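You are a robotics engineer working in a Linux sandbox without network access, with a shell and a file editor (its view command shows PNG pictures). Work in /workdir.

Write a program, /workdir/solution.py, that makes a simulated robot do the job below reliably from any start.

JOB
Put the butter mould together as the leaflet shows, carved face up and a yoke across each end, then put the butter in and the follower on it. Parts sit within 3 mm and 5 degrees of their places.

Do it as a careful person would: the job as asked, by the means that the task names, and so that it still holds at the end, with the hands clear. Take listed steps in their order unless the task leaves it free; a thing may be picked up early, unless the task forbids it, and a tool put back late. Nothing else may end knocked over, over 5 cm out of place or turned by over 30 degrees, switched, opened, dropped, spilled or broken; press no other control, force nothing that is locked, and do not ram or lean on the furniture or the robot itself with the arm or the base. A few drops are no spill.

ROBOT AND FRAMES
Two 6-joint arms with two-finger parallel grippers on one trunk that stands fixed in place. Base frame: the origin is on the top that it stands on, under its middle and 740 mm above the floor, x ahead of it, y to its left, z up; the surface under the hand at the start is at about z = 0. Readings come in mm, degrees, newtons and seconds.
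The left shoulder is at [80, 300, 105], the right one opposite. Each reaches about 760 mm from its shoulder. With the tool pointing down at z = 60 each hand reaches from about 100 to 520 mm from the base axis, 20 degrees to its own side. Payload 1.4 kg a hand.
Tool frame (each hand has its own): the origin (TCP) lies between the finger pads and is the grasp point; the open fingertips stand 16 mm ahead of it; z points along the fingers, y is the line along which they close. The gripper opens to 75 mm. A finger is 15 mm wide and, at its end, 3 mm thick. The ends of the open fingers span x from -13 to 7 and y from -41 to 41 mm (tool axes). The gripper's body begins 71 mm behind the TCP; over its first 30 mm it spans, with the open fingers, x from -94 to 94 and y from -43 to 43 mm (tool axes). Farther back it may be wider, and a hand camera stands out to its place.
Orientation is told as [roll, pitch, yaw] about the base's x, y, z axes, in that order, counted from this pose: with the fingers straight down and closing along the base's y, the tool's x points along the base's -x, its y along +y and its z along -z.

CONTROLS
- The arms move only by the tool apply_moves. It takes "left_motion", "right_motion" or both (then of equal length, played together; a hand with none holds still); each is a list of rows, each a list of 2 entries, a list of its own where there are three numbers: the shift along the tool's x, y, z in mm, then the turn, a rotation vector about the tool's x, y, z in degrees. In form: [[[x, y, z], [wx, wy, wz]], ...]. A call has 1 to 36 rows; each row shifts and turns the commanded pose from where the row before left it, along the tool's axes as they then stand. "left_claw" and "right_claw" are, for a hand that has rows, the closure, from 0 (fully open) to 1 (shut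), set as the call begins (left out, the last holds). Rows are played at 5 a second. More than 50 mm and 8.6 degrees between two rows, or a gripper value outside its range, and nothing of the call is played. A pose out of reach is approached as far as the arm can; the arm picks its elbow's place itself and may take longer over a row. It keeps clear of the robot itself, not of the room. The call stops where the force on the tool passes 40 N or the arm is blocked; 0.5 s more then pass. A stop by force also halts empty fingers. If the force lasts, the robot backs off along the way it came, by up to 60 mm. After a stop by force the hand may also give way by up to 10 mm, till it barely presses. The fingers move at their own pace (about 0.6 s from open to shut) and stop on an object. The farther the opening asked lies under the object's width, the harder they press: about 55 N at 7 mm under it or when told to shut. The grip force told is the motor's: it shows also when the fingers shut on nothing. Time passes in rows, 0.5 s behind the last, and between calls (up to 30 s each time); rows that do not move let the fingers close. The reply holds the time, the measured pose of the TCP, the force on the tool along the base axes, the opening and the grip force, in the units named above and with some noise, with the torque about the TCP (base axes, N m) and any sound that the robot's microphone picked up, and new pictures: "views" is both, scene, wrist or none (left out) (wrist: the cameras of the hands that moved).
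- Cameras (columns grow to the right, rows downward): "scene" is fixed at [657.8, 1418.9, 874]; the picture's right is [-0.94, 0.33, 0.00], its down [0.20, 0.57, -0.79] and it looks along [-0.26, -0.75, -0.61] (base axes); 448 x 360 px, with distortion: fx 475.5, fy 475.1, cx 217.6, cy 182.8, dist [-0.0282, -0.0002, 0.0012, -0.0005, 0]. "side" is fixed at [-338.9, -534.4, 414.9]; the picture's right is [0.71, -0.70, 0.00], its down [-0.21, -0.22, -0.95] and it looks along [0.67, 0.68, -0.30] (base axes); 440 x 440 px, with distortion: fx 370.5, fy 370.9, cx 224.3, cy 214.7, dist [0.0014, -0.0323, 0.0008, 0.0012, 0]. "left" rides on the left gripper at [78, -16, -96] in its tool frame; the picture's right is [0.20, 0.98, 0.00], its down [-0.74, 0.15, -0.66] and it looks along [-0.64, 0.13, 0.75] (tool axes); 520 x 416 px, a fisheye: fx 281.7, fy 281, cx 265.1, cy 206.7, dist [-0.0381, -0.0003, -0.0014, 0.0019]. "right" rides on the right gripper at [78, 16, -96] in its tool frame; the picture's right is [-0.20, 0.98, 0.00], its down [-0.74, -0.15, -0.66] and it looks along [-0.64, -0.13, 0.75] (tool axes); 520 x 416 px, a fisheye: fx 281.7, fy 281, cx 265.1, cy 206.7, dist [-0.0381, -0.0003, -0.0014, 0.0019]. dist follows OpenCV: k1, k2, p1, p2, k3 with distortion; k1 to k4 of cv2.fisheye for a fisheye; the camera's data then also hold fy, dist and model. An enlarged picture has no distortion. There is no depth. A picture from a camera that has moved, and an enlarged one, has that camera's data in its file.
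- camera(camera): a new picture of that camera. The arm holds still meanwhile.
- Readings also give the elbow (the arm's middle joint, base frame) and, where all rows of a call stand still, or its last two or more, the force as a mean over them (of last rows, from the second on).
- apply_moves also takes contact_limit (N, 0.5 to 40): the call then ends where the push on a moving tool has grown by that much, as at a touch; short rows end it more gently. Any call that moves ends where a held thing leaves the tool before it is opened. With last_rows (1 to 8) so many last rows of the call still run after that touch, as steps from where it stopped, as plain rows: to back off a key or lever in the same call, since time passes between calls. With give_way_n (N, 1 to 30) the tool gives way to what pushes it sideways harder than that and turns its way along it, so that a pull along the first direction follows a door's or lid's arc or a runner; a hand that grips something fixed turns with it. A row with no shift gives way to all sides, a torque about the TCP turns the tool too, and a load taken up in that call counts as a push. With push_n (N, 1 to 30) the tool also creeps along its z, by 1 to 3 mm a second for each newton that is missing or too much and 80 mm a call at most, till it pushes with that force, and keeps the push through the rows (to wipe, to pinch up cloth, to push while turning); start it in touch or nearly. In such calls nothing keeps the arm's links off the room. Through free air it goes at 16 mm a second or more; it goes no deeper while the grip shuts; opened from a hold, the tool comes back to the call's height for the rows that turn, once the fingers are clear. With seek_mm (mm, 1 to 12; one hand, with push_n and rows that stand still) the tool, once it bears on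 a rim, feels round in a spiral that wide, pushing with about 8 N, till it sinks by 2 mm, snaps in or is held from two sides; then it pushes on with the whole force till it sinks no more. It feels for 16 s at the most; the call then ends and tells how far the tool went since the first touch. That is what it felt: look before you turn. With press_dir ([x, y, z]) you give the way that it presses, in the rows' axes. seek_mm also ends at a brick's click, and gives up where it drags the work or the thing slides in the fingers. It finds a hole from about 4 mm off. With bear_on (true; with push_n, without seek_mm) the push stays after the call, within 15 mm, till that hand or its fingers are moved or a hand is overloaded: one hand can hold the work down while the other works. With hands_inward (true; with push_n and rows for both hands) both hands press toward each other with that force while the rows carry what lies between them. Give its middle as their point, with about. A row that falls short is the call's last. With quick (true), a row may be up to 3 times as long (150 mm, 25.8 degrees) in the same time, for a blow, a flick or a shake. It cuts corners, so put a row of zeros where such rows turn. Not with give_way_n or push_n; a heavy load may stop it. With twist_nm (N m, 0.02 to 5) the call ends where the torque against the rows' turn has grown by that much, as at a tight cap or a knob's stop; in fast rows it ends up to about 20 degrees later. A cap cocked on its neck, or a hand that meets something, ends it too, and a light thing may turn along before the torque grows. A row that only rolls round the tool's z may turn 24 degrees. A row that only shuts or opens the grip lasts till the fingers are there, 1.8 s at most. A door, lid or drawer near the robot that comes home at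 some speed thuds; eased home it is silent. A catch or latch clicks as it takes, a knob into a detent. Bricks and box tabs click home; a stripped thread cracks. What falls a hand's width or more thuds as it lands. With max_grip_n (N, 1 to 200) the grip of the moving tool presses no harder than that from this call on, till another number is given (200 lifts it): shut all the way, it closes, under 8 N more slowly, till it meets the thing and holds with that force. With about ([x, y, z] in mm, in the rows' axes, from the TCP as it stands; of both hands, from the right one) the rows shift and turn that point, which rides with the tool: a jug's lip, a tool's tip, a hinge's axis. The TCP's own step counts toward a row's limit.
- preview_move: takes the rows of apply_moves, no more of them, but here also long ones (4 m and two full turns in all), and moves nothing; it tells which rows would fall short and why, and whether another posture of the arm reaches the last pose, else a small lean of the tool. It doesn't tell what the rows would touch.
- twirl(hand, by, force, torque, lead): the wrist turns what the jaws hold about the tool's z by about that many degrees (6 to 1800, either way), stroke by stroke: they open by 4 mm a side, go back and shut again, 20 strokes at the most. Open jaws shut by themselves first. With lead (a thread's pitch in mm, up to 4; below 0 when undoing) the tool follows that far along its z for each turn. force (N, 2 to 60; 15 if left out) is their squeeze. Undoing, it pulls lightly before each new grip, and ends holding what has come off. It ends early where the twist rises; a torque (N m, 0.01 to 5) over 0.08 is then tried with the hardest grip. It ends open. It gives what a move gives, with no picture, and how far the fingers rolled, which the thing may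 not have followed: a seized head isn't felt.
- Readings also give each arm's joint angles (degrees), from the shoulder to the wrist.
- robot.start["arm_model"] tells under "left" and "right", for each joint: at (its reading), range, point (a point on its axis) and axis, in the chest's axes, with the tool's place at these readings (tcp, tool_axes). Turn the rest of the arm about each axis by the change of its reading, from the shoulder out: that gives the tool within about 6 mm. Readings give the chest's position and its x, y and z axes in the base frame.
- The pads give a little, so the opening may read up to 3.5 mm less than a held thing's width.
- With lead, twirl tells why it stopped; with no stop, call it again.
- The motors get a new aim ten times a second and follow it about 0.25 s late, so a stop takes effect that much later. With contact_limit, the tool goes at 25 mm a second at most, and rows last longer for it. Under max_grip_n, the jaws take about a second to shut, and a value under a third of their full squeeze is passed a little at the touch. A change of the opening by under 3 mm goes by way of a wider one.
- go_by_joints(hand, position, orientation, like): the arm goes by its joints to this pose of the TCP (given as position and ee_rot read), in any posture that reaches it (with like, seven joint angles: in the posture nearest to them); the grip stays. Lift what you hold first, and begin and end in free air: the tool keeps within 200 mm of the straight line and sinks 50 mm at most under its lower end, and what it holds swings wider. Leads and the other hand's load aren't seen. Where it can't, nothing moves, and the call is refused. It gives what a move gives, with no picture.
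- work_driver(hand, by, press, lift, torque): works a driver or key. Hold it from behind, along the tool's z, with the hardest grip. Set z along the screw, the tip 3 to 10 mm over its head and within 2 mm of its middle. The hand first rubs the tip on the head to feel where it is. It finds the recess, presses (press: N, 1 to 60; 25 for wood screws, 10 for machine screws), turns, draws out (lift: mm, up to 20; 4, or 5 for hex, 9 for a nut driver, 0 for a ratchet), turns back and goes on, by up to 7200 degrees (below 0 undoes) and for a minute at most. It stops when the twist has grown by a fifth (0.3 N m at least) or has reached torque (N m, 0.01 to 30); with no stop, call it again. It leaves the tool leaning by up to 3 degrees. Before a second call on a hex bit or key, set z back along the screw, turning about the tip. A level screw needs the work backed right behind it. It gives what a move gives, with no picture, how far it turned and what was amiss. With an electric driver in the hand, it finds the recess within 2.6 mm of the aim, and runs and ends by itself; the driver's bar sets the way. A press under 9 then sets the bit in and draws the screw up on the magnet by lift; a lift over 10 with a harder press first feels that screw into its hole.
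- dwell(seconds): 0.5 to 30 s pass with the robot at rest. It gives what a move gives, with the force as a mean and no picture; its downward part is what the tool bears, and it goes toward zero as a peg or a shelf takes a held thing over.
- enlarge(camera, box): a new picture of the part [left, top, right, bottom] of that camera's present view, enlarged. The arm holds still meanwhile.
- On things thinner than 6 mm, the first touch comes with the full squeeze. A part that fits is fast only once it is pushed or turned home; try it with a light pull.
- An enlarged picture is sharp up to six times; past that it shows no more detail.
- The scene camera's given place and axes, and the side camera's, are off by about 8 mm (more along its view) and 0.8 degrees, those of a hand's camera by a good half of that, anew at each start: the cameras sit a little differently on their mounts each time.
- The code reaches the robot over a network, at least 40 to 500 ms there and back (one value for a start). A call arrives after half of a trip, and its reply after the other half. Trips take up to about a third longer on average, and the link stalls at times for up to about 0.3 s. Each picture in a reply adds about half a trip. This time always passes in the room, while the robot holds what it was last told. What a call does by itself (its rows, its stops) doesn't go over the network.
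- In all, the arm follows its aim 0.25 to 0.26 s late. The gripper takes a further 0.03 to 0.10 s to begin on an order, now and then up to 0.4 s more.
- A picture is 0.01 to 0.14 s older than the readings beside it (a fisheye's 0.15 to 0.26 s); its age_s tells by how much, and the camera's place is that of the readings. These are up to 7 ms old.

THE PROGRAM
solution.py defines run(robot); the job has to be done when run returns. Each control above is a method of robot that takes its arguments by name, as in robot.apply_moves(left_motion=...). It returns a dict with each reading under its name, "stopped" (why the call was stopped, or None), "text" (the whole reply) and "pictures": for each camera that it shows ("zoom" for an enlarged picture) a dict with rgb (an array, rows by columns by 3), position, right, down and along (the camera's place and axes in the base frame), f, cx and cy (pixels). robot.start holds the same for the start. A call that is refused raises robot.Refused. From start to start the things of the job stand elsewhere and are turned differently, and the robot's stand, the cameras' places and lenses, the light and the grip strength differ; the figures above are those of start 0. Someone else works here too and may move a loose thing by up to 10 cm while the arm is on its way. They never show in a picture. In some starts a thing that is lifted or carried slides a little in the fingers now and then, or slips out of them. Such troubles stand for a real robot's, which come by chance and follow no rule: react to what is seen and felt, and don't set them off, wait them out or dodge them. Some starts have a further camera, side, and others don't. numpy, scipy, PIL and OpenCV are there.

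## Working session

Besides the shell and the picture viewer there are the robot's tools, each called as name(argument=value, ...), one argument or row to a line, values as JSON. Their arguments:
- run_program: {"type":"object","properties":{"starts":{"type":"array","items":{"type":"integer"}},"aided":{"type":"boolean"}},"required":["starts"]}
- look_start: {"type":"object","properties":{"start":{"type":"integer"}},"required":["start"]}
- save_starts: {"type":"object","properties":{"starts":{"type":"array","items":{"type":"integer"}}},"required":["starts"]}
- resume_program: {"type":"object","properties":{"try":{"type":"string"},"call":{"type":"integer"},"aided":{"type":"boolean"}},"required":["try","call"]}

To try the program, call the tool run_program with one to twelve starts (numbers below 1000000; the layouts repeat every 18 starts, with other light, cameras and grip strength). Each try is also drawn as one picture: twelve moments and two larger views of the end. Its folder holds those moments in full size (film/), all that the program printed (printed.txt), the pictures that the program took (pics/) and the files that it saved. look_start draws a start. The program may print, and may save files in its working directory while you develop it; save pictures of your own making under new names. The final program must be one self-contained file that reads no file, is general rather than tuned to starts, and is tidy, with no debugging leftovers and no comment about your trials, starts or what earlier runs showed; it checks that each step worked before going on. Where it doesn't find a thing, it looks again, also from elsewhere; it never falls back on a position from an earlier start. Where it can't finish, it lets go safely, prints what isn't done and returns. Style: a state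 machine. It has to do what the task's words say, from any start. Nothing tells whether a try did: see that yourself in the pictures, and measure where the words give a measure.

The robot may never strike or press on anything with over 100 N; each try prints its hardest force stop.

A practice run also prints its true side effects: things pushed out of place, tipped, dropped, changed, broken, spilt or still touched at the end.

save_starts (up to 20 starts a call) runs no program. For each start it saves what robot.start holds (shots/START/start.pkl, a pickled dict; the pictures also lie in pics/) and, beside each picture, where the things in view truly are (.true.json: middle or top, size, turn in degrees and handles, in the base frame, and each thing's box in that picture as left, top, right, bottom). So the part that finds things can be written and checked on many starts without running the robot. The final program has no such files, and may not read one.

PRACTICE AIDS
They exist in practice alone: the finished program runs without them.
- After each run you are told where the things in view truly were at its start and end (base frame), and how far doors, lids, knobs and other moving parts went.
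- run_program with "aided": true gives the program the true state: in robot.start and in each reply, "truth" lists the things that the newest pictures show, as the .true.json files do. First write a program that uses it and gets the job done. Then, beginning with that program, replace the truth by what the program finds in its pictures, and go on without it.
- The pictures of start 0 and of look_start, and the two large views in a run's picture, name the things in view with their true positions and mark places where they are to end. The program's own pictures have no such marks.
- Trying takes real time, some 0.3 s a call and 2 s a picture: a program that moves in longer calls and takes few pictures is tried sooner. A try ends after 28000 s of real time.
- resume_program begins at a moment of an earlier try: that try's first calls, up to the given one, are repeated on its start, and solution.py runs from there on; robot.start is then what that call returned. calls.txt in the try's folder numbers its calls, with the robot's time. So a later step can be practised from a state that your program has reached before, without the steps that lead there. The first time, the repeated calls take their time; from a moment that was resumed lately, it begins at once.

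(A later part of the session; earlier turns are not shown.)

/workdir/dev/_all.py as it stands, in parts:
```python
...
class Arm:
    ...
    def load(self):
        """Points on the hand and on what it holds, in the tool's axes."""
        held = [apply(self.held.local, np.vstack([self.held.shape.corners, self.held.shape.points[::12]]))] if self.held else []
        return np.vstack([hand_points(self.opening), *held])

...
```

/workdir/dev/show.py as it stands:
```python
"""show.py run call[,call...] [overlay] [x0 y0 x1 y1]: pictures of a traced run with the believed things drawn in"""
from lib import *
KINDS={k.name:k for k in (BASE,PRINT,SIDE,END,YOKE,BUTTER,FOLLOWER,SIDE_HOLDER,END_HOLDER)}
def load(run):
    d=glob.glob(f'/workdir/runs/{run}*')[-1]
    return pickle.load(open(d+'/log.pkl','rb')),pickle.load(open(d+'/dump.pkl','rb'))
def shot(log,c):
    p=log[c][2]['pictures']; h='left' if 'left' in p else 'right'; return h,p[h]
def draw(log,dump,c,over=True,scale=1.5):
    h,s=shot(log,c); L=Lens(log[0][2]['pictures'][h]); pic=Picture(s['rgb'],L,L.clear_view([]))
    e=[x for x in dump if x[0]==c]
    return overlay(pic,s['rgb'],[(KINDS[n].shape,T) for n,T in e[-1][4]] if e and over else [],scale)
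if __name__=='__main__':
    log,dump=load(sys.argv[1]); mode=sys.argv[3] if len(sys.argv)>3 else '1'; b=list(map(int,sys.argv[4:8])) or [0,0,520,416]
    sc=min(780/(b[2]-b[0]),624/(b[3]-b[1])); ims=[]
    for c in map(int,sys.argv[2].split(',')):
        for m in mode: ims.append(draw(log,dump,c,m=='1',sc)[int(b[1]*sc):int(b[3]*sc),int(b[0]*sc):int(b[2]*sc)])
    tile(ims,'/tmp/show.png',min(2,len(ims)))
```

```bash
cd /workdir; sed -n '/^\[336 /,/^\[382 /p' runs/021_start312/trace.txt | cut -c1-170
```

```text
[336 703s]   track butter True s4.5 q0.93 [-0.3 -3.1  1.  -0.1 -0.3 -0.9]
[336 703s] == GRIP butter
[338 712s]    glide err [-1.   0.  -0.4] [ 0.2 -0.3 -0.3] w 72.8
[339 715s]    grip (0, 20) w 46.8 N 16.5
[340 717s]    glide err [ 0.8 -1.4 -0.9] [-0.3  0.1  0. ] w 46.8
[340 717s] == CARRY butter
[341 720s]   track base True s1.0 q0.79 [ 0.9  0.  -0.3 -0.   0.2  0.2] q0.73 [ 1.   0.   0.  -0.   0.2  0.2]
[341 720s]   track butter True s1.9 q0.77 [ 0.9 -0.7  0.5 -0.1  0.6 -0.3] q0.80 [ 1.7 -0.4 -0.9  0.5 -1.4 -0.2]
[341 720s]   MISS [-2.7  0.   0.   0.   0.   0. ]
[341 720s] == INSERT butter
[342 722s]   track base True s1.3 q0.83 [ 0.6 -0.8  0.1  0.   0.1  0.1]
[342 722s]   track butter True s0.8 q0.76 [0.2 0.  0.2 0.1 0.3 0. ] q0.81 [ 1.   0.3 -1.1  0.6 -1.7  0.1]
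[343 726s]    settle want [-1.  -1.5 68. ] got [-1.3 -1.1 67.8] [4.1 2.  0. ] F [-0.3  0.  -1.4]
[344 728s]    glide want [-1.  -1.5 55.5] got [-0.1 -0.6 55.3] [ 3.8  1.9 -0. ] F [-0.2 -0.5 -0.5]
[345 729s]    glide want [-0.2 -2.3 55.5] got [ 0.1 -1.5 54.5] [3.8 1.8 0.1] F [ 0.1  1.1 -1.3]
[346 730s]    glide want [-0.2 -2.3 55.5] got [-1.3 -4.4 56.1] [ 4.3  0.  -0.4] F [ 0.9  1.5 -3.2]
[347 732s]    glide want [ 0.9 -0.2 40.5] got [ 1.2 -1.2 41.7] [ 4.4 -0.2 -0.2] F [-0.6 -1.8  1.1]
[348 733s]    glide want [-0.   1.4 40.5] got [ 0.2 -0.5 41.1] [ 4.5 -0.1 -0.4] F [-0.8 -1.8  0.2]
[349 734s]    glide want [-0.   1.4 40.5] got [-0.9 -0.9 40.7] [0.4 0.2 0. ] F [ 0.4  1.2 -2.6]
[350 735s]    glide want [ 0.7  2.6 40.5] got [ 0.2  2.1 40.3] [ 0.2  0.3 -0.2] F [-1.3 -1.7  0.2]
[351 736s]    glide want [ 0.5  1.2 40.5] got [-0.5 -0.2 40.8] [ 0.2  0.2 -0.1] F [ 0.4  1.3 -3.1]
[352 737s]    glide want [ 0.5  0.9 38.5] got [-0.3 -0.1 37.8] [-0.   0.2 -0.1] F [-1.  -0.2  0.4]
[353 738s]    glide want [ 0.3  0.3 30.8] got [-1.1  0.2 29.7] [-0.2  0.3 -0.3] F [-0.6 -0.1 -0.1]
[354 739s]    glide want [ 0.6  0.  23.5] got [-0.6  0.  22.6] [-0.2  0.3 -0.1] F [-0.8  1.2  0.7]
[355 741s]    glide want [-0.6  0.  22.6] got [-0.7 -0.4 22.1] [-0.2  0.4 -0.1] F [-1.5  0.   0.2]
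[355 741s]   track base True s0.7 q0.74 [1.  0.5 0.2 0.  0.1 0. ] q0.74 [1.  0.5 0.1 0.  0.1 0.1]
[355 741s]   track butter False s0.0 q0.43 [-0.5 -1.3  1.9  0.1 -3.5  0.2] q0.55 [-2.2 -1.  11.3 -0.1 -6.2 -0. ]
[355 741s] !! Setback the butter is not in the hand as it should be
[355 741s] == RECOVER butter
[356 743s]    glide want [ 1.  -0.9 68.1] got [ 0.1 -3.8 67.7] [ 0.4  0.7 -0.2] F [-0.3  0.  -1.9]
[356 743s] == CARRY butter
[357 745s]   track base True s0.7 q0.78 [-0.6 -0.1  0.3  0.1 -0.  -0.1] q0.78 [-1.  -0.1  0.5  0.1  0.1 -0.1]
[357 745s]   track butter False s0.0 q0.34 [-9.9 -0.3  4.6 -1.4  4.5 -0.3] q0.33 [-10.8   0.    8.1  -0.1   3.8   0.3]
[357 745s] !! Setback the butter is not in the hand as it should be
[357 745s] == RECOVER butter
[358 746s]    glide want [-1.   0.  78.4] got [-0.9  0.1 78.3] [ 3.8  1.7 -0.9] F [ 0.8 -1.1 -0.3]
[358 746s] == CARRY butter
[359 748s]   track base True s1.1 q0.89 [-0.1  0.9 -0.1  0.3  0.2  0.1]
[359 748s]   track butter False s0.0 q0.48 [-24.1  -1.8  -0.9   0.2  19.7  -0.2] q0.52 [-26.9  -2.6   2.4  -0.9  20.9  -1.3]
[359 748s] !! Setback the butter is not in the hand as it should be
[359 748s] == RECOVER butter
[360 750s]    glide want [-1.   1.6 79.2] got [-1.9  2.  79.2] [2.9 2.  0. ] F [-0.8  0.1 -1.5]
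[360 750s] == CARRY butter
[361 752s]   track base True s1.2 q0.80 [-0.2  0.9  0.2  0.1  0.  -0.1]
[361 752s]   track butter False s0.0 q0.49 [-25.3  -2.4  -2.6   0.1  21.4  -0.3] q0.49 [-25.2  -3.3  -2.8  -0.8  21.4  -1. ]
[361 752s] !! Setback the butter is not in the hand as it should be
[361 752s] == RECOVER butter
[362 753s]    glide want [ 1.4  1.5 79. ] got [ 1.8  2.  79.3] [ 3.1  1.4 -0.6] F [-0.1 -0.8 -1.7]
[362 753s] == CARRY butter
[363 755s]   track base True s1.4 q0.82 [-0.9 -0.8  0.2  0.   0.  -0. ]
[363 755s]   track butter True s3.9 q0.51 [-26.3  -1.5   1.7   0.8  20.6   1.1] q0.51 [-19.9  -4.1 -16.6   0.8 -11.    0.5]
[363 755s] == INSERT butter
[364 757s]   track butter False s0.0 q0.37 [ 0.6  0.3 -0.4 -0.5 -0.1 -0.5] q0.37 [ 1.2  0.2 -0.7 -0.5 -0.3 -0.5]
[364 757s] !! Setback the butter is not in the hand as it should be
[364 757s] == RECOVER butter
[365 758s]    glide want [ 2.5  0.4 72.5] got [ 2.9  0.3 72.3] [3.7 1.1 0.4] F [-0.7 -0.6 -1.1]
[365 758s] == CARRY butter
[365 758s] == SET_DOWN butter
[366 761s]   track base True s1.2 q0.78 [-1.6  0.8 -0.9 -0.1  0.2 -0.1] q0.73 [-1.8  0.9 -0.9 -0.2  0.2 -0. ]
[366 761s]   track butter False s0.0 q0.30 [-1.7 -2.6 -1.5 -2.5  2.1 -5.1] q0.31 [-1.4 -3.9 -1.7 -3.3  1.9 -6.9]
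[367 764s]    glide err [ 1.3 -0.   0.5] [ 0.2 -0.4 -0.1] w 46.8
[368 765s]    glide err [ 0.9  0.3 -0.9] [-0.1  0.  -0. ] w 46.8
[368 765s] == RELEASE butter
[369 766s]    grip (61,) w 60.8 N 0.1
[370 768s]    glide err [ 3.5 -0.5  1.5] [-0.2 -0.8 -0.2] w 60.8
[370 768s] == CHOOSE 
[370 768s] plan butter left x 0 lean 7 seat 0 cost 0.9 [427.1 179.4  -2.3]
[370 768s] == CALIBRATE butter
[370 768s] == APPROACH butter
[371 774s]   track butter True s4.1 q0.97 [10.3  1.1 -0.5 -0.6  0.1 -2.3]
[371 774s] == GRIP butter
[373 778s]    glide err [ 1.  -0.1  0.7] [ 0.   0.2 -0.4] w 72.8
[374 782s]    grip (0, 20) w 46.8 N 17.5
[375 783s]    glide err [ 3.7 -0.7  1.7] [-0.1 -0.7  0. ] w 46.8
[375 783s] == CARRY butter
[376 790s]   track base True s0.9 q0.83 [-1.1 -0.4  0.2  0.2  0.2 -0.1]
[376 790s]   track butter True s3.0 q0.76 [-1.6  2.3  0.4  0.3 -0.5 -0.5] q0.83 [-2.2  2.1 -0.5  0.   1.2 -0.5]
[376 790s] == INSERT butter
[377 792s]   track base True s1.6 q0.88 [ 0.8 -0.5 -0.2  0.2  0.2  0.1]
[377 792s]   track butter True s1.2 q0.76 [-0.5 -0.1  0.  -0.2 -0.1 -0.1] q0.82 [-1.3 -0.4 -1.1 -0.7  1.7 -0. ]
[378 796s]    settle want [-1.  -1.5 68. ] got [-0.5 -2.4 67.9] [4.1 2.  0. ] F [-0.2 -1.6 -1.3]
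[379 797s]    glide want [-1.  -1.5 55.5] got [-1.1 -1.3 55.4] [ 4.   2.  -0.1] F [-0.2 -2.   0.3]
[380 798s]    glide want [ 0.5 -1.5 55.5] got [ 1.3 -1.2 55.1] [4.  2.1 0.2] F [-0.8 -1.8 -0.8]
[381 800s]    glide want [ 0.5 -1.5 55.5] got [-0.1 -3.1 56.1] [ 4.2  0.2 -0.3] F [ 0.8  1.  -2.4]
[382 801s]    glide want [ 0.5 -0.4 40.5] got [-2.1 -2.8 40.5] [4.5 0.7 0.1] F [-1.3 -0.9  0.4]
```

```bash
cd /workdir/dev; timeout 100 python3 show.py 021_start312 342,355,357,359 1; grep -h "track butter" ../runs/021_start31[1345]/trace.txt | cut -c1-130
```

```text
[297 550s]   track butter True s0.7 q0.81 [ 0.1  0.2  0.2  0.9  0.5 -0.1]
[298 552s]   track butter True s0.5 q0.83 [-0.   0.4  0.1  0.8 -0.1 -0. ]
[311 570s]   track butter True s4.1 q0.80 [-1.7  0.4  2.3  0.4  4.   0.2]
[317 582s]   track butter True s1.3 q0.98 [ 0.6 -2.6 -1.   0.1  0.1 -0.1]
[318 585s]   track butter True s0.3 q0.99 [ 0.  -0.1 -0.3 -0.2  0.   0.2]
[379 770s]   track butter True s2.1 q0.68 [ 0.5 -1.8  1.2  0.4  0.2 -0.4] q0.69 [ 0.4 -1.8  1.3  0.3  0.3 -0.4]
[380 772s]   track butter True s0.8 q0.74 [ 0.1 -0.1  0.4 -0.2  0.  -0. ] q0.74 [ 0.1 -0.1  0.4 -0.2  0.1 -0. ]
[396 795s]   track butter True s0.9 q0.91 [-0.4  0.2  0.4  0.1 -0.5  0.2]
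[402 806s]   track butter True s3.0 q0.95 [-6.8 -1.   3.1  1.1  1.1  0.2]
[403 813s]   track butter True s2.0 q1.00 [ 0.5  1.7 -2.6  1.3  0.3 -0.2]
[17 69s]   track butter True s3.7 q0.65 [ 0.6  1.8  3.5 -0.6 -0.4  0.4] q0.67 [ 9.6  6.8 -1.2 -0.2 -0.7  0.4]
[231 460s]   track butter True s4.2 q0.86 [-2.8 -3.7 -0.4  0.  -0.  -0.1]
[237 472s]   track butter True s3.9 q0.75 [ 1.4  2.5 -1.5 -0.2  0.1  0.2] q0.96 [ 4.6  7.6 -5.2  0.3 -0.6 -0.8]
[257 515s]   track butter True s3.7 q0.83 [ 1.6 -3.3  0.2 -0.  -0.2  0.1]
[288 585s]   track butter True s2.7 q0.80 [ 1.4 -0.3  1.  -0.   0.1 -0.6] q0.80 [ 1.4 -0.3  1.  -0.   0.1 -0.6]
[289 587s]   track butter True s1.1 q0.76 [ 0.5 -0.4  0.2 -0.4 -0.1 -0.2] q0.76 [ 0.5 -0.4  0.1 -0.5 -0.2 -0.2]
[305 608s]   track butter True s2.1 q0.90 [ 0.1  0.4  0.9  0.3 -2.3  0.5]
[311 619s]   track butter True s1.2 q0.99 [-0.1  2.6 -0.6  0.   0.2  0.1]
[312 623s]   track butter True s0.3 q0.99 [ 0.2  0.3 -0.1  0.4 -0.2  0.4]
[114 213s]   track butter True s3.9 q0.95 [-5.8  5.3  2.7 -0.2 -0.5 -1.6]
[275 474s]   track butter True s4.9 q0.82 [ 3.2 -8.5  2.9 -1.  -1.   0.7]
[353 623s]   track butter True s6.5 q0.88 [-8.2 -6.1  4.9 -1.8  1.6  0.8]
[359 642s]   track butter True s2.6 q0.89 [-0.1  1.  -2.   0.7  0.1  0.1]
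[360 644s]   track butter True s1.4 q0.91 [ 0.1  0.4 -0.7  1.1  0.1 -0.2]
[373 663s]   track butter False s0.0 q0.42 [-0.9  1.7  1.8 -0.2 -3.7 -0. ] q0.45 [ 0.6  1.8  6.6 -0.1 -7.3  0. ]
[375 667s]   track butter True s2.2 q0.51 [ 1.3  1.1 -0.4 -1.2 -7.2  0.6] q0.40 [ 0.7  1.7  0.3 -0.5 -6.4  0.8]
[376 670s]   track butter False s0.0 q0.36 [-0.1  0.5 -0.  -0.3 -0.1  0.5] q0.55 [  0.    3.4 -20.6   2.6  -0.1   0.1]
[378 673s]   track butter False s0.0 q0.46 [ -1.9  -0.1 -13.9  -1.6   3.3  -0.3] q0.52 [ -1.6   0.  -14.3  -1.5   2.9  -0.4]
[380 676s]   track butter True s3.6 q0.62 [-16.7   0.6  -9.7  -0.9   6.    0.1] q0.58 [-15.3   3.9   1.2  -1.2   5.    0.3]
[381 678s]   track butter True s7.5 q0.55 [-2.6 -0.1 -4.7 -0.8  0.9  1.5] q0.59 [-9.2  0.8  3.9  1.1 -6.4  0.3]
[405 712s]   track butter True s1.6 q0.97 [-2.5  1.5 -0.7 -0.7  2.3 -1.3]
[406 715s]   track butter True s1.1 q0.99 [-0.8 -1.   0.7 -0.2 -0.  -0.3]
```

View /tmp/show.png

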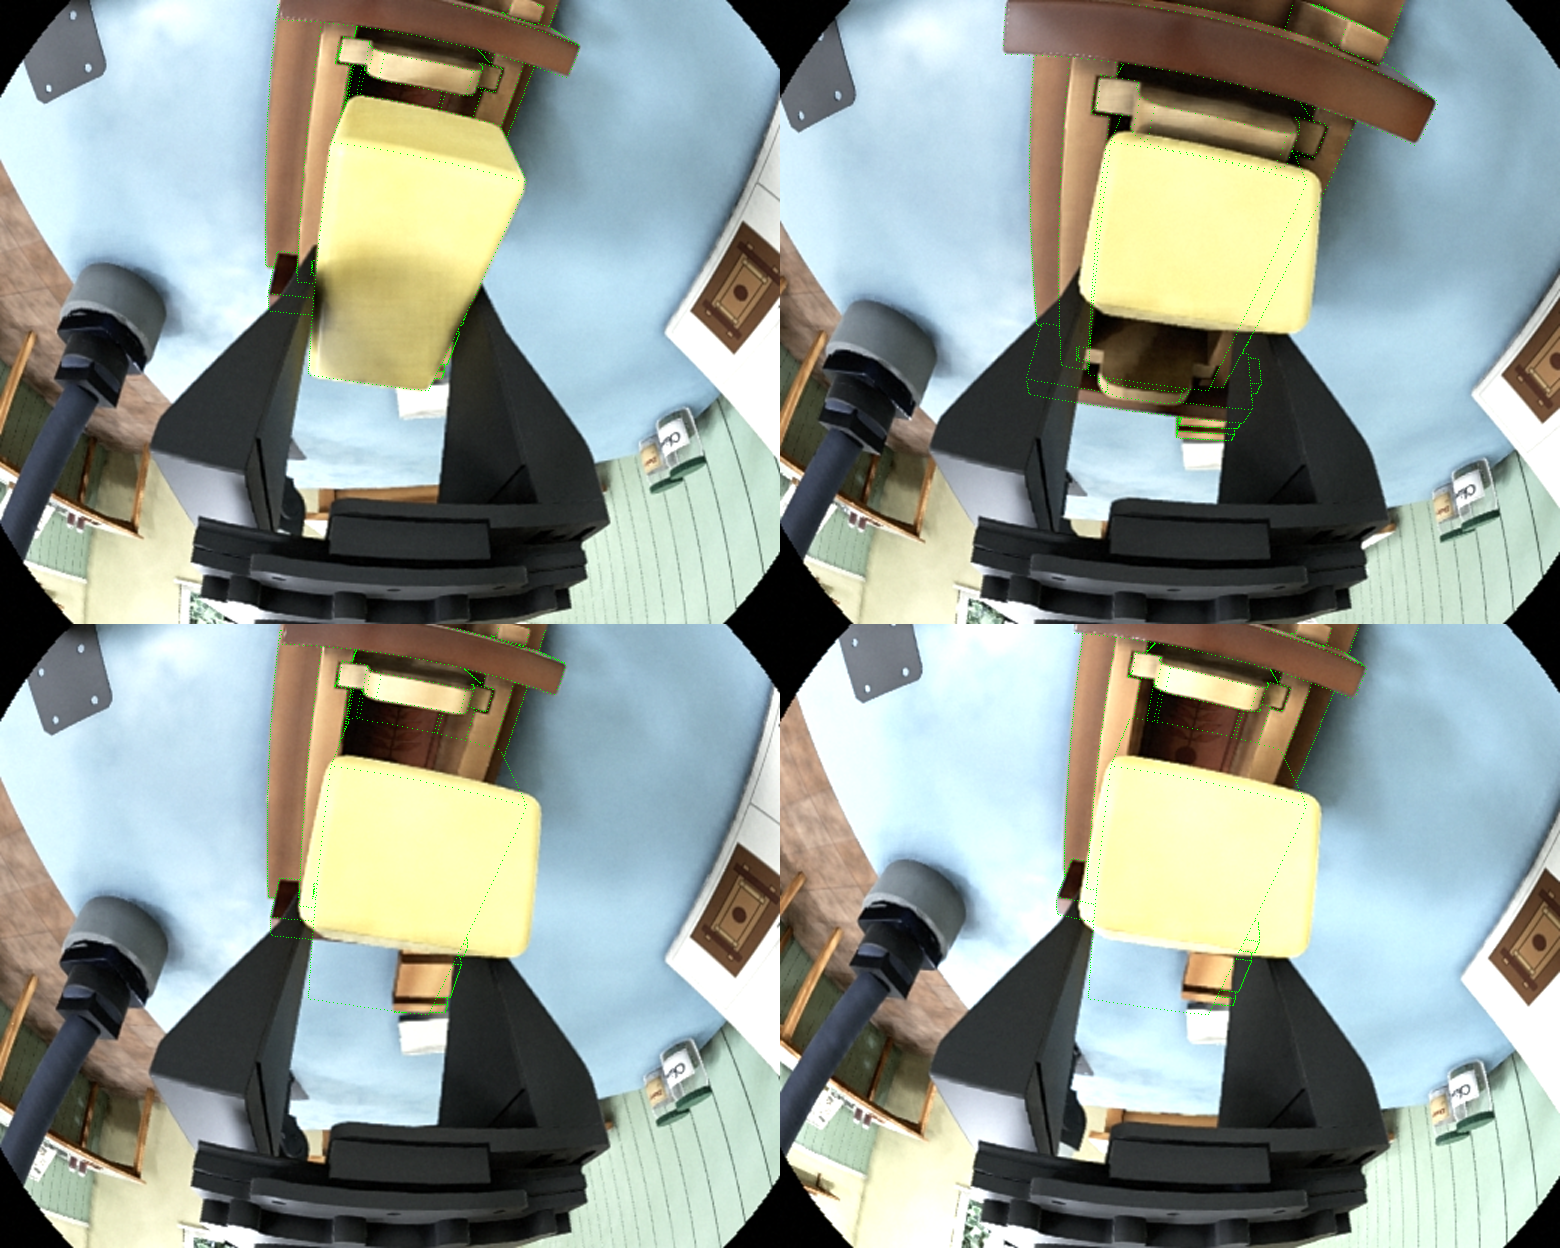

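```bash
cd /workdir; ls runs/021_start313 | head -30; grep -il "squash\|crush\|dent" -r runs/*/printed.txt runs/*/*.txt 2>/dev/null | head; grep -n "STOPPED\|out of reach" runs/021_start313/trace.txt | cut -c1-120; awk '/== CHOOSE/{buf=""} {buf=buf"\n"$0} /out of reach/{print buf; exit}' runs/021_start313/trace.txt | cut -c1-170; grep -n "plan follower" runs/021_start313/trace.txt
```

```text
calls.txt
dump.pkl
film
film.png
log.pkl
pics
printed.txt
solution.py
trace.txt
600:[434 825s] !! Setback the left arm was stopped: left hand out of reach, approached as far as the arm can
609:[470 846s]   STOPPED stopped in row 6 (left hand): the force on the tool passed its limit at 44 N (the readings are 
619:[529 867s]   STOPPED stopped in row 4 (left hand): the force on the tool passed its limit at 58 N (the readings are 

[403 813s] == CHOOSE 
[408 813s] plan follower left x 0 lean 7 seat 0 cost 0.3 [ 82.1 431.8   0.4]
[408 813s] == CALIBRATE follower
[408 813s] == APPROACH follower
[433 818s] == GRIP follower
[434 825s] !! Setback the left arm was stopped: left hand out of reach, approached as far as the arm can
596:[408 813s] plan follower left x 0 lean 7 seat 0 cost 0.3 [ 82.1 431.8   0.4]
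605:[455 828s] plan follower left x 0 lean 0 seat 0 cost 1.2 [ 82.  431.8   0.4]
615:[508 849s] plan follower left x 0 lean 0 seat 0 cost 1.2 [ 82.5 431.6   0.5]
625:[578 871s] plan follower left x 0 lean 21 seat 0 cost 1.7 [ 82.6 431.8   0.5]
```

```bash
cd /workdir; cat src/h_plan.py
```

```text
# ---------------------------------------------------------------- planning

CRUISE = 108        # hand and load travel above this height, over all that stands on the table
HOVER = 9           # how far a part waits above the mould before it goes in
MAST = np.array([20, 0, 500])
DETOUR = 14         # the cost of setting a part down on the way to take it anew


def gap_to_post(top, radius, points):
    return np.linalg.norm(np.column_stack([points[:, :2] - top[:2], np.maximum(points[:, 2] - top[2], 0)]), axis=1).min() - radius


def backed(tool, distance):
    return tool @ pose(-distance * Z)


def downward(count, lean):
    """Random orientations of a tool that points down, leaning by about so many degrees."""
    return rot(RANDOM.normal(0, lean * DEG, (count, 3)) * (1, 1, 0)) @ rot(np.outer(RANDOM.uniform(-np.pi, np.pi, count), Z)) @ DOWN


def lying_on(shape, face):
    """The shape on the table with this side of its box down and its middle over the origin."""
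    T = pose(rotation=Rotation.align_vectors([-Z], [face])[0].as_matrix())
    return pose(-apply(T, shape.middle) * (1, 1, 0) - lowest(shape, T[None]) * Z) @ T


@dataclass
class Plan:
    arm: Arm
    part: Thing
    grip: np.ndarray        # the tool in the part's axes
    width: float            # between the pads; zero where the shut fingers only press on the part
    cost: float
    seat: int = None        # None where the part does not go to a seat yet
    goal: np.ndarray = None     # the part on the base, or else on the table or in the air
    opening: float = WIDEST     # of the fingers on their way to it
    righting: bool = False      # the grip serves only to hand the part to the other arm


class Planner:
    """Finds grips and ways that keep clear of the things, the leaflet and the robot's stand."""

    def __init__(self, scene):
        self.scene = scene
        self.failures = []      # plans that have not worked
        self.answers = {}       # what the robot has told about poses close to its body

    def stand_gap(self, points):
        return min(gap_to_post(MAST, 45, points),
                   *(gap_to_post(arm.kinematics.foot + 25 * Z, 58, points) for arm in self.scene.arms))

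    def body_gap(self, arm, joints, load):
        """A cautious guess of the room between the stand and the arm with its load, given in the tool's axes."""
        return min(self.stand_gap(apply(arm.tool_at(joints), load)), gap_to_post(MAST, 75, arm.limbs(joints)))

    def mutual_gap(self, arm, joints, load, theirs):
        """The room between the arm with its load and the other one at their joints."""
        other = self.scene.other(arm)
        points, limbs, their_limbs = apply(arm.tool_at(joints), load), arm.limbs(joints), other.limbs(theirs)
        solids = hand_solids(other.opening, other.tool_at(theirs))
        solids += [(other.held.shape, other.tool_at(theirs) @ other.held.local)] if other.held else []
        return min(gap_to(solids, points), gap_to(solids, limbs) - 40, cdist(points[::5], their_limbs).min() - 45,
                   cdist(limbs, their_limbs).min() - 90)

    def crowding(self, arm, T, opening, solids, least):
        """A cost of the hand standing at this pose; infinite where it has less than the least room."""
        hand = hand_points(opening)
        points = apply(T, hand)
        gap = min(gap_to(solids, points), points[:, 2].min() + 3.5, self.scene.table.gap(points),
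                  self.stand_gap(apply(T, finger_points(opening))))
        tight = 15 - self.body_gap(arm, arm.solve(T)[0], hand)
        if gap < least or tight > 55:
            return np.inf
        key = arm, T.round(1).tobytes()
        if tight > 0 and key not in self.answers:
            self.answers[key] = arm.may_stand_at(T)
        return max(least + 4 - gap, 0) / 2 + max(tight, 0) / 20 if self.answers.get(key, True) else np.inf

    def reaching(self, plan, start, solids):
        """A cost of reaching for the part that lies at the start. Sets the plan's opening: narrower where there is no room."""
        for spare, cost in ((26, 0), (12, 3)):
            plan.opening = min(plan.width + spare, WIDEST)
            cost += self.crowding(plan.arm, start @ plan.grip, plan.opening, solids, 3)
            if cost < np.inf and gap_to([(plan.part.shape, inverse(plan.grip))], hand_points(plan.opening)) > 1:
                return cost + 3 * (plan.opening < plan.width + 6)
        return np.inf

    def regret(self, arm, part, grips):
        """A cost of the grips that are like those that have failed."""
        return sum(3 * (np.abs(grips - failed.grip)[:, :3, :3].max((1, 2)) < 0.2)
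                   for failed in self.failures if failed.arm is arm and failed.part is part)

    @staticmethod
    def aloft(arm, joints, load):
        """The posture above this one from which the arm can travel. The fingers lean outward where they have to."""
        for _ in range(40):
            T = arm.tool_at(joints)
            missing = CRUISE + 6 - apply(T, load)[:, 2].min()
            if missing < 0.5:
                break
            higher, room = arm.solve(raised(T, min(missing, 10)))
            if room < 4:
                higher, room = arm.solve(pose(T[:3, 3], rot(-3 * DEG * arm.kinematics.chain(joints)[2][1]) @ T[:3, :3]))
            joints = higher if room > min(arm.solve(T)[1], 4) - 0.1 else joints - (0, 1.5, 0, 0, 0, 0)
        return joints

    def way(self, arm, goal, load, start=None, theirs=None):
        """Joint waypoints up, across and down to the goal, past the other arm at their joints; None if there is no clear way."""
        ends = np.array([self.aloft(arm, joints, load) for joints in (arm.joints if start is None else start, goal)])

        def gaps(joints):
            T = arm.tool_at(joints)
            points = apply(T, load)
            return np.array([points[:, 2].min() - CRUISE + 10, 5 * arm.solve(T)[1], self.scene.table.gap(points),
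                             50 if theirs is None else self.mutual_gap(arm, joints, load, theirs) - 4, self.body_gap(arm, joints, load)])

        least = np.minimum(6, np.minimum(*map(gaps, ends)) - 2)
        hubs = hub(ends)
        detours = [[], *[[ends.mean(0) + share * (hubs - ends).mean(0)] for share in (0.3, 0.6, 1)], (ends + hubs) / 2, hubs,
                   *[[arm.solve(backed(arm.tool_at(ends[0]), back))[0]] for back in (40, 80)]]
        tight = []
        for detour in detours:
            path = [ends[0], *detour, ends[1]]
            spare = np.min([gaps(joints) for a, b in zip(path, path[1:])
                            for joints in np.linspace(a, b, 3 + int(np.abs(b - a).max() / 8))[1:]], axis=0) - least
            if spare.min() > 0:
                return [*path, goal]
            if spare[:-1].min() > -4 and spare[-1] > -30:
                tight.append((spare[-1], [*path, goal]))
        return max(tight, key=lambda entry: entry[0])[1] if tight else None

    @staticmethod
    def grips(kind):
        """Tool poses in the part's axes, leaning about the line along which the fingers close, and their costs."""
        choices = list(itertools.product(kind.holds, kind.headings, range(-56, 57, 7)))
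        poses = [flat(x, 0, z, heading) @ turn(Y, lean) @ pose(rotation=DOWN) @ pose((0, 0, -PAD)) for (x, z), heading, lean in choices]
        return np.array(poses), np.array([(lean / 22) ** 2 + (x / 26) ** 2 + abs(np.sin(heading * DEG)) / 2
                                          for (x, _), heading, lean in choices])

    @staticmethod
    def spare_grips(kind):
        """Tool poses in the part's axes that come from any side, their widths and their costs."""
        grips = []
        for axis, width, places in kind.spare_holds:
            for place, across, angle in itertools.product(places, (axis, -axis), range(0, 360, 10)):
                along, offset = rot(axis * angle * DEG) @ np.roll(axis, 1), place - kind.shape.middle
                T = pose(place - PAD * along, np.column_stack([np.cross(across, along), across, along]))
                grips.append((T, width, offset @ offset / 45 ** 2 - 0.15 * np.clip(offset @ along, -5, 5)))
        return map(np.array, zip(*grips))

    @staticmethod
    def strain(arm, tools, height, lenient=False):
        """A cost of going from these poses up by the height; infinite beyond the arm's reach."""
        room = np.minimum(arm.solve(tools)[1], arm.solve(raised(tools, height))[1])
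        return np.where(room > (-1 if lenient else 1.5), (np.maximum(14 - room, 0) / 5) ** 2, np.inf)

    def best(self, part, start, goals, arms):
        """The cheapest plan that takes the part to one of the (seat, goal) pairs, if any. Without a start it is in the hand."""
        kind, held = part.kind, start is None
        grips, costs = (inverse(part.local)[None], np.zeros(1)) if held else self.grips(kind)
        others, options = self.scene.solids(without=[part]), []
        for arm in arms:
            taking = costs if held else costs + self.strain(arm, start @ grips, 32) + self.regret(arm, part, grips)
            for seat, goal in goals:
                end = goal if seat is None else raised(self.scene.base.pose() @ goal, kind.drop)
                total = taking + self.strain(arm, end @ grips, 32 if seat is None else kind.leads[0].rim - kind.drop + HOVER, held)
                options += [(Plan(arm, part, grips[i], kind.width, total[i], seat, goal), end) for i in np.flatnonzero(total < np.inf)]
        best, least = None, np.inf
        for plan, end in sorted(options, key=lambda option: option[0].cost)[:200]:
            if plan.cost < least:
                plan.cost += self.crowding(plan.arm, end @ plan.grip, kind.width, others, -1.5 if held else 0.8)
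            if plan.cost < least and not held:
                plan.cost += self.reaching(plan, start, others)
            if plan.cost < least:
                best, least = plan, plan.cost
        return best

    def free_spots(self, part):
        """Poses on the bare table for the part, the nearest to its way to the mould first."""
        scene = self.scene
        others, middle = scene.solids(without=[part]), (part.pose()[:2, 3] + scene.base.pose()[:2, 3]) / 2
        spots = [flat(*place, 0, RANDOM.uniform(0, 360)) for place in RANDOM.uniform((150, -450), (440, 600), (400, 2))]
        spots.sort(key=lambda spot: np.linalg.norm(spot[:2, 3] - middle))
        return (spot for spot in spots if self.stand_gap(spot[None, :3, 3]) > 130 and scene.table.bare(spot[:3, 3], 45)
                and gap_to(others, apply(spot, part.shape.points[::4])) > 28)

    def to_table(self, arm, upright):
        """A plan that sets down what the arm holds: upright, or on the side that faces away from the hand."""
        resting = np.eye(4) if upright else lying_on(arm.held.shape, nearest_axis(arm.held.local[2, :3]))
        plans = (self.best(arm.held, None, [(None, spot @ resting)], [arm]) for spot in itertools.islice(self.free_spots(arm.held), 60))
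        return min(itertools.islice(filter(None, plans), 3), key=lambda plan: plan.cost, default=None)

    def by_way_of_table(self, part):
        """A plan that sets the part down on a free spot from which it can be taken to a seat."""
        options = []
        for spot in itertools.islice(self.free_spots(part), 30 if tilt_of(part.pose()) < 55 else 0):
            onward = self.best(part, spot, self.scene.free_seats(part.kind), self.scene.arms)
            plan = onward and self.best(part, part.pose(), [(None, spot)], self.scene.arms)
            if plan:
                plan.cost += onward.cost + DETOUR
                options.append(plan)
            if len(options) == 4:
                break
        return min(options, key=lambda plan: plan.cost, default=None)

    def takings(self, taker, part, grip, width):
        """Plans by which the taker closes on the part clear of a hand that holds it with this grip."""
        kind, opening = part.kind, min(part.kind.width + 26, WIDEST)
        grips, costs = self.grips(kind)
        seated = [self.strain(taker, self.scene.base.pose() @ goal @ grips, kind.leads[0].rim) for _, goal in self.scene.free_seats(kind)]
        costs = costs + np.min(seated, axis=0).clip(0, DETOUR / 3) + self.regret(taker, part, grips)
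        giving = [solid for back in (0, 35) for solid in hand_solids(min(width + 14, WIDEST), backed(grip, back))]
        coming, plans = np.vstack([hand_points(opening)[::2] - back * Z for back in (0, 30, 70)]), []
        for i in np.argsort(costs)[:120]:
            gap = gap_to(giving, apply(grips[i], coming))
            if gap > 8:
                plans.append(Plan(taker, part, grips[i], kind.width, costs[i] + (max(28 - gap, 0) / 7) ** 2, opening=opening))
        return sorted(plans, key=lambda plan: plan.cost)[:6]

    def meetings(self, giver, part, grip, width):
        """Plans for the other arm to take the part out of this grip, the cheapest first. The goal is where they meet."""
        taker, options, count = self.scene.other(giver), [], 3000
        load = np.vstack([hand_points(width), apply(inverse(grip), part.shape.corners)])
        outline = load[ConvexHull(load).vertices]
        for plan in self.takings(taker, part, grip, width):
            theirs = poses_from(downward(count, 29), np.zeros(3), RANDOM.uniform((220, -170, 160), (420, 170, 330), (count, 3)))
            ours = theirs @ inverse(plan.grip) @ grip
            room = np.min([arm.solve(backed(tools, back))[1] for arm, tools, far in ((giver, ours, 35), (taker, theirs, 70))
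                           for back in (0, far)], axis=0)
            low = (ours[:, 2, :3] @ outline.T + ours[:, 2, 3:]).min(1)
            costs = plan.cost + (np.maximum(16 - room, 0) / 5) ** 2 + 6 * (1 + theirs[:, 2, 2]) + theirs[:, 2, 3] / 100
            costs[(room < 6) | (low < CRUISE + 10)] = np.inf
            options += [(replace(plan, cost=costs[i], goal=ours[i] @ inverse(grip)), ours[i], theirs[i])
                        for i in np.argsort(costs)[:12] if costs[i] < np.inf]
        for plan, ours, theirs in sorted(options, key=lambda option: option[0].cost):
            postures = ((giver, ours, load), (taker, backed(theirs, 70), hand_points(plan.opening)))
            if all(min(self.body_gap(arm, arm.solve(T)[0], points), self.scene.table.gap(apply(T, points))) > 10 for arm, T, points in postures) \
                    and self.mutual_gap(taker, taker.solve(theirs)[0], BODY_POINTS, giver.solve(ours)[0]) > 8:
                yield plan

    def handover(self, giver, width):
        """The other arm's plan for taking what this one holds, with clear ways there and back."""
        grip = inverse(giver.held.local)
        for plan in itertools.islice(self.meetings(giver, giver.held, grip, width), 15):
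            ours, withdrawn = (giver.solve(backed(plan.goal @ grip, back))[0] for back in (0, 35))
            theirs, waiting = (plan.arm.solve(backed(plan.goal @ plan.grip, back))[0] for back in (0, 70))
            if (self.way(giver, ours, giver.load(), theirs=plan.arm.joints) and self.way(plan.arm, waiting, hand_points(plan.opening), theirs=ours)
                    and self.way(giver, giver.rest, hand_points(WIDEST), withdrawn, theirs)):
                return plan
        return None

    def righting(self, part, start):
        """A plan that picks up a part however it lies at the start, to hand it over or at least to lay it on a free spot."""
        grips, widths, costs = self.spare_grips(part.kind)
        others, options, plans = self.scene.solids(without=[part]), [], []
        slant = np.arccos(np.clip(-(start @ grips)[:, 2, 2], -1, 1)) / DEG
        fit = (slant < 62) & ((start @ grips)[:, 2] @ (0, 0, TIP, 1) > 0)
        for arm in self.scene.arms:
            total = 2 * DETOUR + costs + (slant / 25) ** 2 + self.strain(arm, start @ grips, 32) + self.regret(arm, part, grips)
            options += [Plan(arm, part, grips[i], widths[i], total[i], righting=True) for i in np.flatnonzero((total < np.inf) & fit)]
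        for plan in sorted(options, key=lambda plan: plan.cost)[:600]:
            if len(plans) < 8 and all(other.arm is not plan.arm or np.abs(to_twist(inverse(other.grip) @ plan.grip) * (1, 1, 1, 30, 30, 30)).max() > 12
                                      for other in plans):
                plan.cost += self.reaching(plan, start, others)
                if plan.cost < np.inf:
                    onward = next(self.meetings(plan.arm, part, plan.grip, plan.width), None)
                    plan.cost += min(onward.cost, 2 * DETOUR) if onward else 2 * DETOUR
                    plans.append(plan)
        return min(plans, key=lambda plan: plan.cost, default=None)

    def pressing(self, part, spot, start, end):
        """A plan that sets the shut fingertips on a spot over the part at the start, with room to follow it to the end."""
        others, tools = self.scene.solids(without=[part]), poses_from(downward(600, 17), TIP * Z, spot - TIP * Z)
        moved, options = end @ inverse(start) @ tools, []
        for arm in self.scene.arms:
            costs = (self.strain(arm, tools, 40) + self.strain(arm, moved, 32) + 20 * (1 + tools[:, 2, 2])
                     + np.abs(arm.solve(tools)[0] - arm.joints).max(1) / 30)
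            options += [Plan(arm, part, inverse(start) @ tool, 0, cost, goal=end, opening=0) for tool, cost in zip(tools, costs)]
        return next((plan for plan in sorted(options, key=lambda plan: plan.cost)[:40]
                     if plan.cost + sum(self.crowding(plan.arm, T @ plan.grip, 0, others, 3) for T in (start, end)) < np.inf), None)

    def tamping(self, part):
        """A plan that follows a part down into its seat, if it is one that falls the last of the way and lies over it."""
        seat, goal = min(self.scene.free_seats(part.kind), key=lambda entry: self.scene.misfit(part, entry[1]))
        end = self.scene.base.pose() @ goal
        if not part.kind.drop or np.linalg.norm(apply(part.pose() - end, part.shape.middle)[:2]) > 15:
            return None
        plan = self.pressing(part, apply(end, (part.shape.high[2] + 2) * Z), end, end)
        return plan and replace(plan, seat=seat, goal=goal)

    def drag(self, part):
        """A plan that draws a part which the fingers cannot get round to a spot with more room, nearer to an arm."""
        shape, start, others, ends = part.shape, part.pose(), self.scene.solids(without=[part]), []
        points, middle = apply(start, shape.hull_points), apply(start, inner_points(shape).mean(0))
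        relief, least = Relief(others, middle), np.clip(gap_to(others, points + 3 * Z), -1, 2) - 2
        for angle, length in itertools.product(range(0, 360, 20), (30, 60, 100)):
            shift = rot(Z * angle * DEG) @ X * length
            end = relief.tumble(shape, (pose(shift) @ start)[None])[0]
            outline = apply(end, shape.hull_points)
            if (min(gap_to(others, points + 3 * Z + share * shift) for share in np.linspace(0, 1, length // 3)) > least
                    and min(self.scene.table.gap(outline) + 10, self.stand_gap(outline) - 20) > 0):
                away = min(np.linalg.norm((middle + shift - arm.kinematics.foot)[:2]) for arm in self.scene.arms)
                ends.append((abs(away - 330) / 12 + length / 15 - min(gap_to(others, outline + 6 * Z), 25), end))
        top = middle + (200 - shape.hit(apply(inverse(start), middle + 200 * Z), -start[2:3, :3])[0]) * Z
        fallback = None
        for _, end in sorted(ends, key=lambda entry: entry[0])[:12]:
            plan = self.pressing(part, top, start, pose(apply(end - start, shape.middle)) @ start)
            if plan and self.righting(part, end):
                return plan
            fallback = fallback or plan
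        return fallback

    def choose(self, parts):
        """The plan to follow next for one or two parts of a kind, with an eye to the one that is left."""
        plans = [self.best(part, part.pose(), list(goals), self.scene.arms)
                 for part in parts for _, goals in itertools.groupby(self.scene.free_seats(part.kind), lambda goal: goal[0])]
        plans = [plan for plan in plans if plan]

        def outlook(plan):
            rest = [other.cost for other in plans if other.part is not plan.part and other.seat != plan.seat]
            return 1.01 * plan.cost + min(rest + [2 * DETOUR])

        plan = min(plans, key=outlook, default=None)
        if plan is None or plan.cost > 1.5 * DETOUR:
            plans = [plan, *map(self.by_way_of_table, parts)]
            plans += [self.righting(part, part.pose()) for part in parts if part.fallen and not any(plans)]
            plan = min(filter(None, plans), key=lambda plan: plan.cost, default=None)
        return plan
```

```bash
cd /workdir; sed -n 596,640p runs/021_start313/trace.txt | cut -c1-170; python3 - <<'E'
import pickle
log=pickle.load(open('/workdir/runs/021_start313/log.pkl','rb'))
for c in list(range(404,411))+list(range(432,437))+list(range(466,472))+list(range(526,531)):
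    n,k,r=log[c]
    print(c,n,len(k.get('left_motion',[])),r['text'][:230] if n=='preview_move' else (r['left_position'],r['left_ee_rot'],r['left_joint angles'],r['left_contact_force'],[ (a,r[a]) for a in r if 'reach' in a]))
E
```

```text
[408 813s] plan follower left x 0 lean 7 seat 0 cost 0.3 [ 82.1 431.8   0.4]
[408 813s] == CALIBRATE follower
[408 813s] == APPROACH follower
[433 818s] == GRIP follower
[434 825s] !! Setback the left arm was stopped: left hand out of reach, approached as far as the arm can
[434 825s] == RECOVER follower
[435 827s]    grip (73.8,) w 73.7 N 0.1
[436 828s] == SEARCH 
[436 828s] == CHOOSE 
[455 828s] plan follower left x 0 lean 0 seat 0 cost 1.2 [ 82.  431.8   0.4]
[455 828s] == CALIBRATE follower
[455 828s] == APPROACH follower
[468 838s] == GRIP follower
[470 846s]   STOPPED stopped in row 6 (left hand): the force on the tool passed its limit at 44 N (the readings are from after the stop) (hand on the robot's body); the c
[470 846s] !! Setback the left arm was stopped: stopped in row 6 (left hand): the force on the tool passed its limit at 44 N (the readings are from after the stop) (hand 
[470 846s] == RECOVER follower
[471 847s]    grip (73.6,) w 73.5 N 0.1
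[472 849s] == SEARCH 
[472 849s] == CHOOSE 
[508 849s] plan follower left x 0 lean 0 seat 0 cost 1.2 [ 82.5 431.6   0.5]
[508 849s] == CALIBRATE follower
[508 849s] == APPROACH follower
[527 859s] == GRIP follower
[529 867s]   STOPPED stopped in row 4 (left hand): the force on the tool passed its limit at 58 N (the readings are from after the stop) (hand on the robot's body); the c
[529 867s] !! Setback the left arm was stopped: stopped in row 4 (left hand): the force on the tool passed its limit at 58 N (the readings are from after the stop) (hand 
[529 867s] == RECOVER follower
[530 869s]    grip (73.6,) w 73.0 N 0.0
[531 871s] == SEARCH 
[531 871s] == CHOOSE 
[578 871s] plan follower left x 0 lean 21 seat 0 cost 1.7 [ 82.6 431.8   0.5]
[578 871s] == CALIBRATE follower
[578 871s] == APPROACH follower
[612 884s] == GRIP follower
[614 895s]    glide err [-1.6 -3.3 -3.2] [-1.   0.5 -0.4] w 54.5
[615 897s]    grip (0, 200) w 28.3 N 49.5
[616 898s]    glide err [ 2.2  0.7 -3.8] [ 0.5 -0.  -0.3] w 28.3
[616 898s] == CARRY follower
[617 906s]   track base True s1.0 q0.85 [-0.1 -0.2  1.4 -0.1  0.  -0. ]
[617 906s]   track follower True s2.1 q0.84 [ 0.3  0.6  1.5  4.1 -0.1 -0.2]
[617 906s]   MISS [0. 0. 0. 0. 0. 0.]
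[617 906s] == INSERT follower
[618 908s]   track base True s0.8 q0.81 [-0.2  0.   0.8  0.  -0.1  0.1]
[618 908s]   track follower True s2.6 q0.77 [-0.3 -1.   0.9  1.3  0.1 -0.1] q0.79 [-0.1 -1.1  1.6  1.1 -0.2 -0.1]
[619 912s]    settle want [-2.5 -2.5 32. ] got [-3.7 -3.5 33.1] [ 4.3  2.9 -0.4] F [-1.3  0.3  0.1]
[620 914s]    glide want [-2.5 -2.5 19.5] got [-2.6 -2.8 19.5] [ 4.5  2.7 -0.3] F [-0.5  0.2  1.9]
404 preview_move 22 every row is in reach
405 preview_move 22 every row is in reach
406 preview_move 22 every row is in reach
407 preview_move 22 every row is in reach
408 preview_move 22 every row is in reach
409 apply_moves 15 ([79.3, 436.5, 137.7], [-8.0, -8.5, -177.3], [-89.4, -37.5, 0.0, 126.1, 83.8, 98.8, 92.1], [0.8, 0.1, 0.9], [])
410 preview_move 22 left hand would fall short: row 18, 19, 20, 21, 22 (row 18: the arm would meet the robot's body; short by 10.0 mm and 1.0 degrees; no clear posture reaches the last pose from here)
432 preview_move 22 every row is in reach
433 preview_move 22 left hand would fall short: row 18, 19, 21, 22 (row 18: the arm would meet the robot's body; short by 5.0 mm and 0.0 degrees; no clear posture reaches the last pose from here)
434 apply_moves 8 ([74.8, 436.3, 76.2], [0.1, -4.6, 156.4], [-95.1, -28.2, 0.0, 136.1, 70.0, 94.1, 61.3], [0.7, 0.1, 1.3], [('left hand out of reach, approached as far as the arm can', "row 6 (row 6: the arm would meet the robot's body; short by 9.0 mm and 4.0 degrees)")])
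435 apply_moves 3 ([74.6, 436.4, 76.1], [0.0, -4.7, 155.6], [-95.1, -28.2, 0.0, 136.1, 69.8, 94.1, 60.5], [-0.9, 0.8, 0.4], [])
436 apply_moves 4 ([74.0, 440.6, 131.0], [-1.1, -5.2, 155.3], [-95.1, -28.0, 0.0, 123.4, 81.0, 94.0, 60.0], [1.3, -1.1, -1.2], [])
466 preview_move 22 left hand would fall short: row 22 (row 22: the arm would meet the robot's body; short by 4.0 mm and 0.0 degrees; no clear posture reaches the last pose from here; it does with the tool turned by [-14.0, 4.0, -2.0] degrees about t
467 preview_move 22 every row is in reach
468 preview_move 22 left hand would fall short: row 18, 19, 20, 21, 22 (row 18: the arm would meet the robot's body; short by 4.0 mm and 0.0 degrees; no clear posture reaches the last pose from here; it does with the tool turned by [-10.0, -10.0, -4.
469 apply_moves 5 ([73.2, 419.7, 71.4], [-0.2, -4.3, 30.5], [-73.6, -30.3, 0.0, 138.3, 69.1, 87.0, -43.0], [1.4, -1.1, 12.0], [])
470 apply_moves 7 ([73.1, 427.0, 63.2], [0.7, -4.9, 32.6], [-74.5, -29.4, 0.0, 139.7, 65.6, 87.3, -41.8], [1.4, 1.1, -1.6], [])
471 apply_moves 3 ([72.7, 425.8, 63.6], [0.4, -4.6, 32.6], [-74.5, -29.2, 0.0, 139.5, 66.0, 87.2, -41.8], [1.1, 0.5, -1.2], [])
526 preview_move 22 every row is in reach
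527 preview_move 22 left hand would fall short: row 18, 19, 20, 21, 22 (row 18: the arm would meet the robot's body; short by 15.0 mm and 1.0 degrees; no clear posture reaches the last pose from here; it does with the tool turned by [-10.0, -10.0, -5
528 apply_moves 5 ([74.2, 429.1, 72.7], [1.5, 2.4, 15.8], [-65.1, -26.3, 0.0, 137.1, 69.6, 92.8, -49.4], [3.0, 0.5, 17.6], [])
529 apply_moves 6 ([73.1, 428.3, 72.0], [0.9, 2.5, 16.5], [-65.8, -25.8, 0.0, 137.0, 69.8, 92.5, -49.3], [2.0, 2.3, 17.8], [])
530 apply_moves 3 ([71.5, 435.4, 73.1], [2.7, 2.9, 16.1], [-65.8, -25.7, 0.0, 136.8, 68.7, 94.0, -49.7], [1.4, 5.3, 20.6], [])
```

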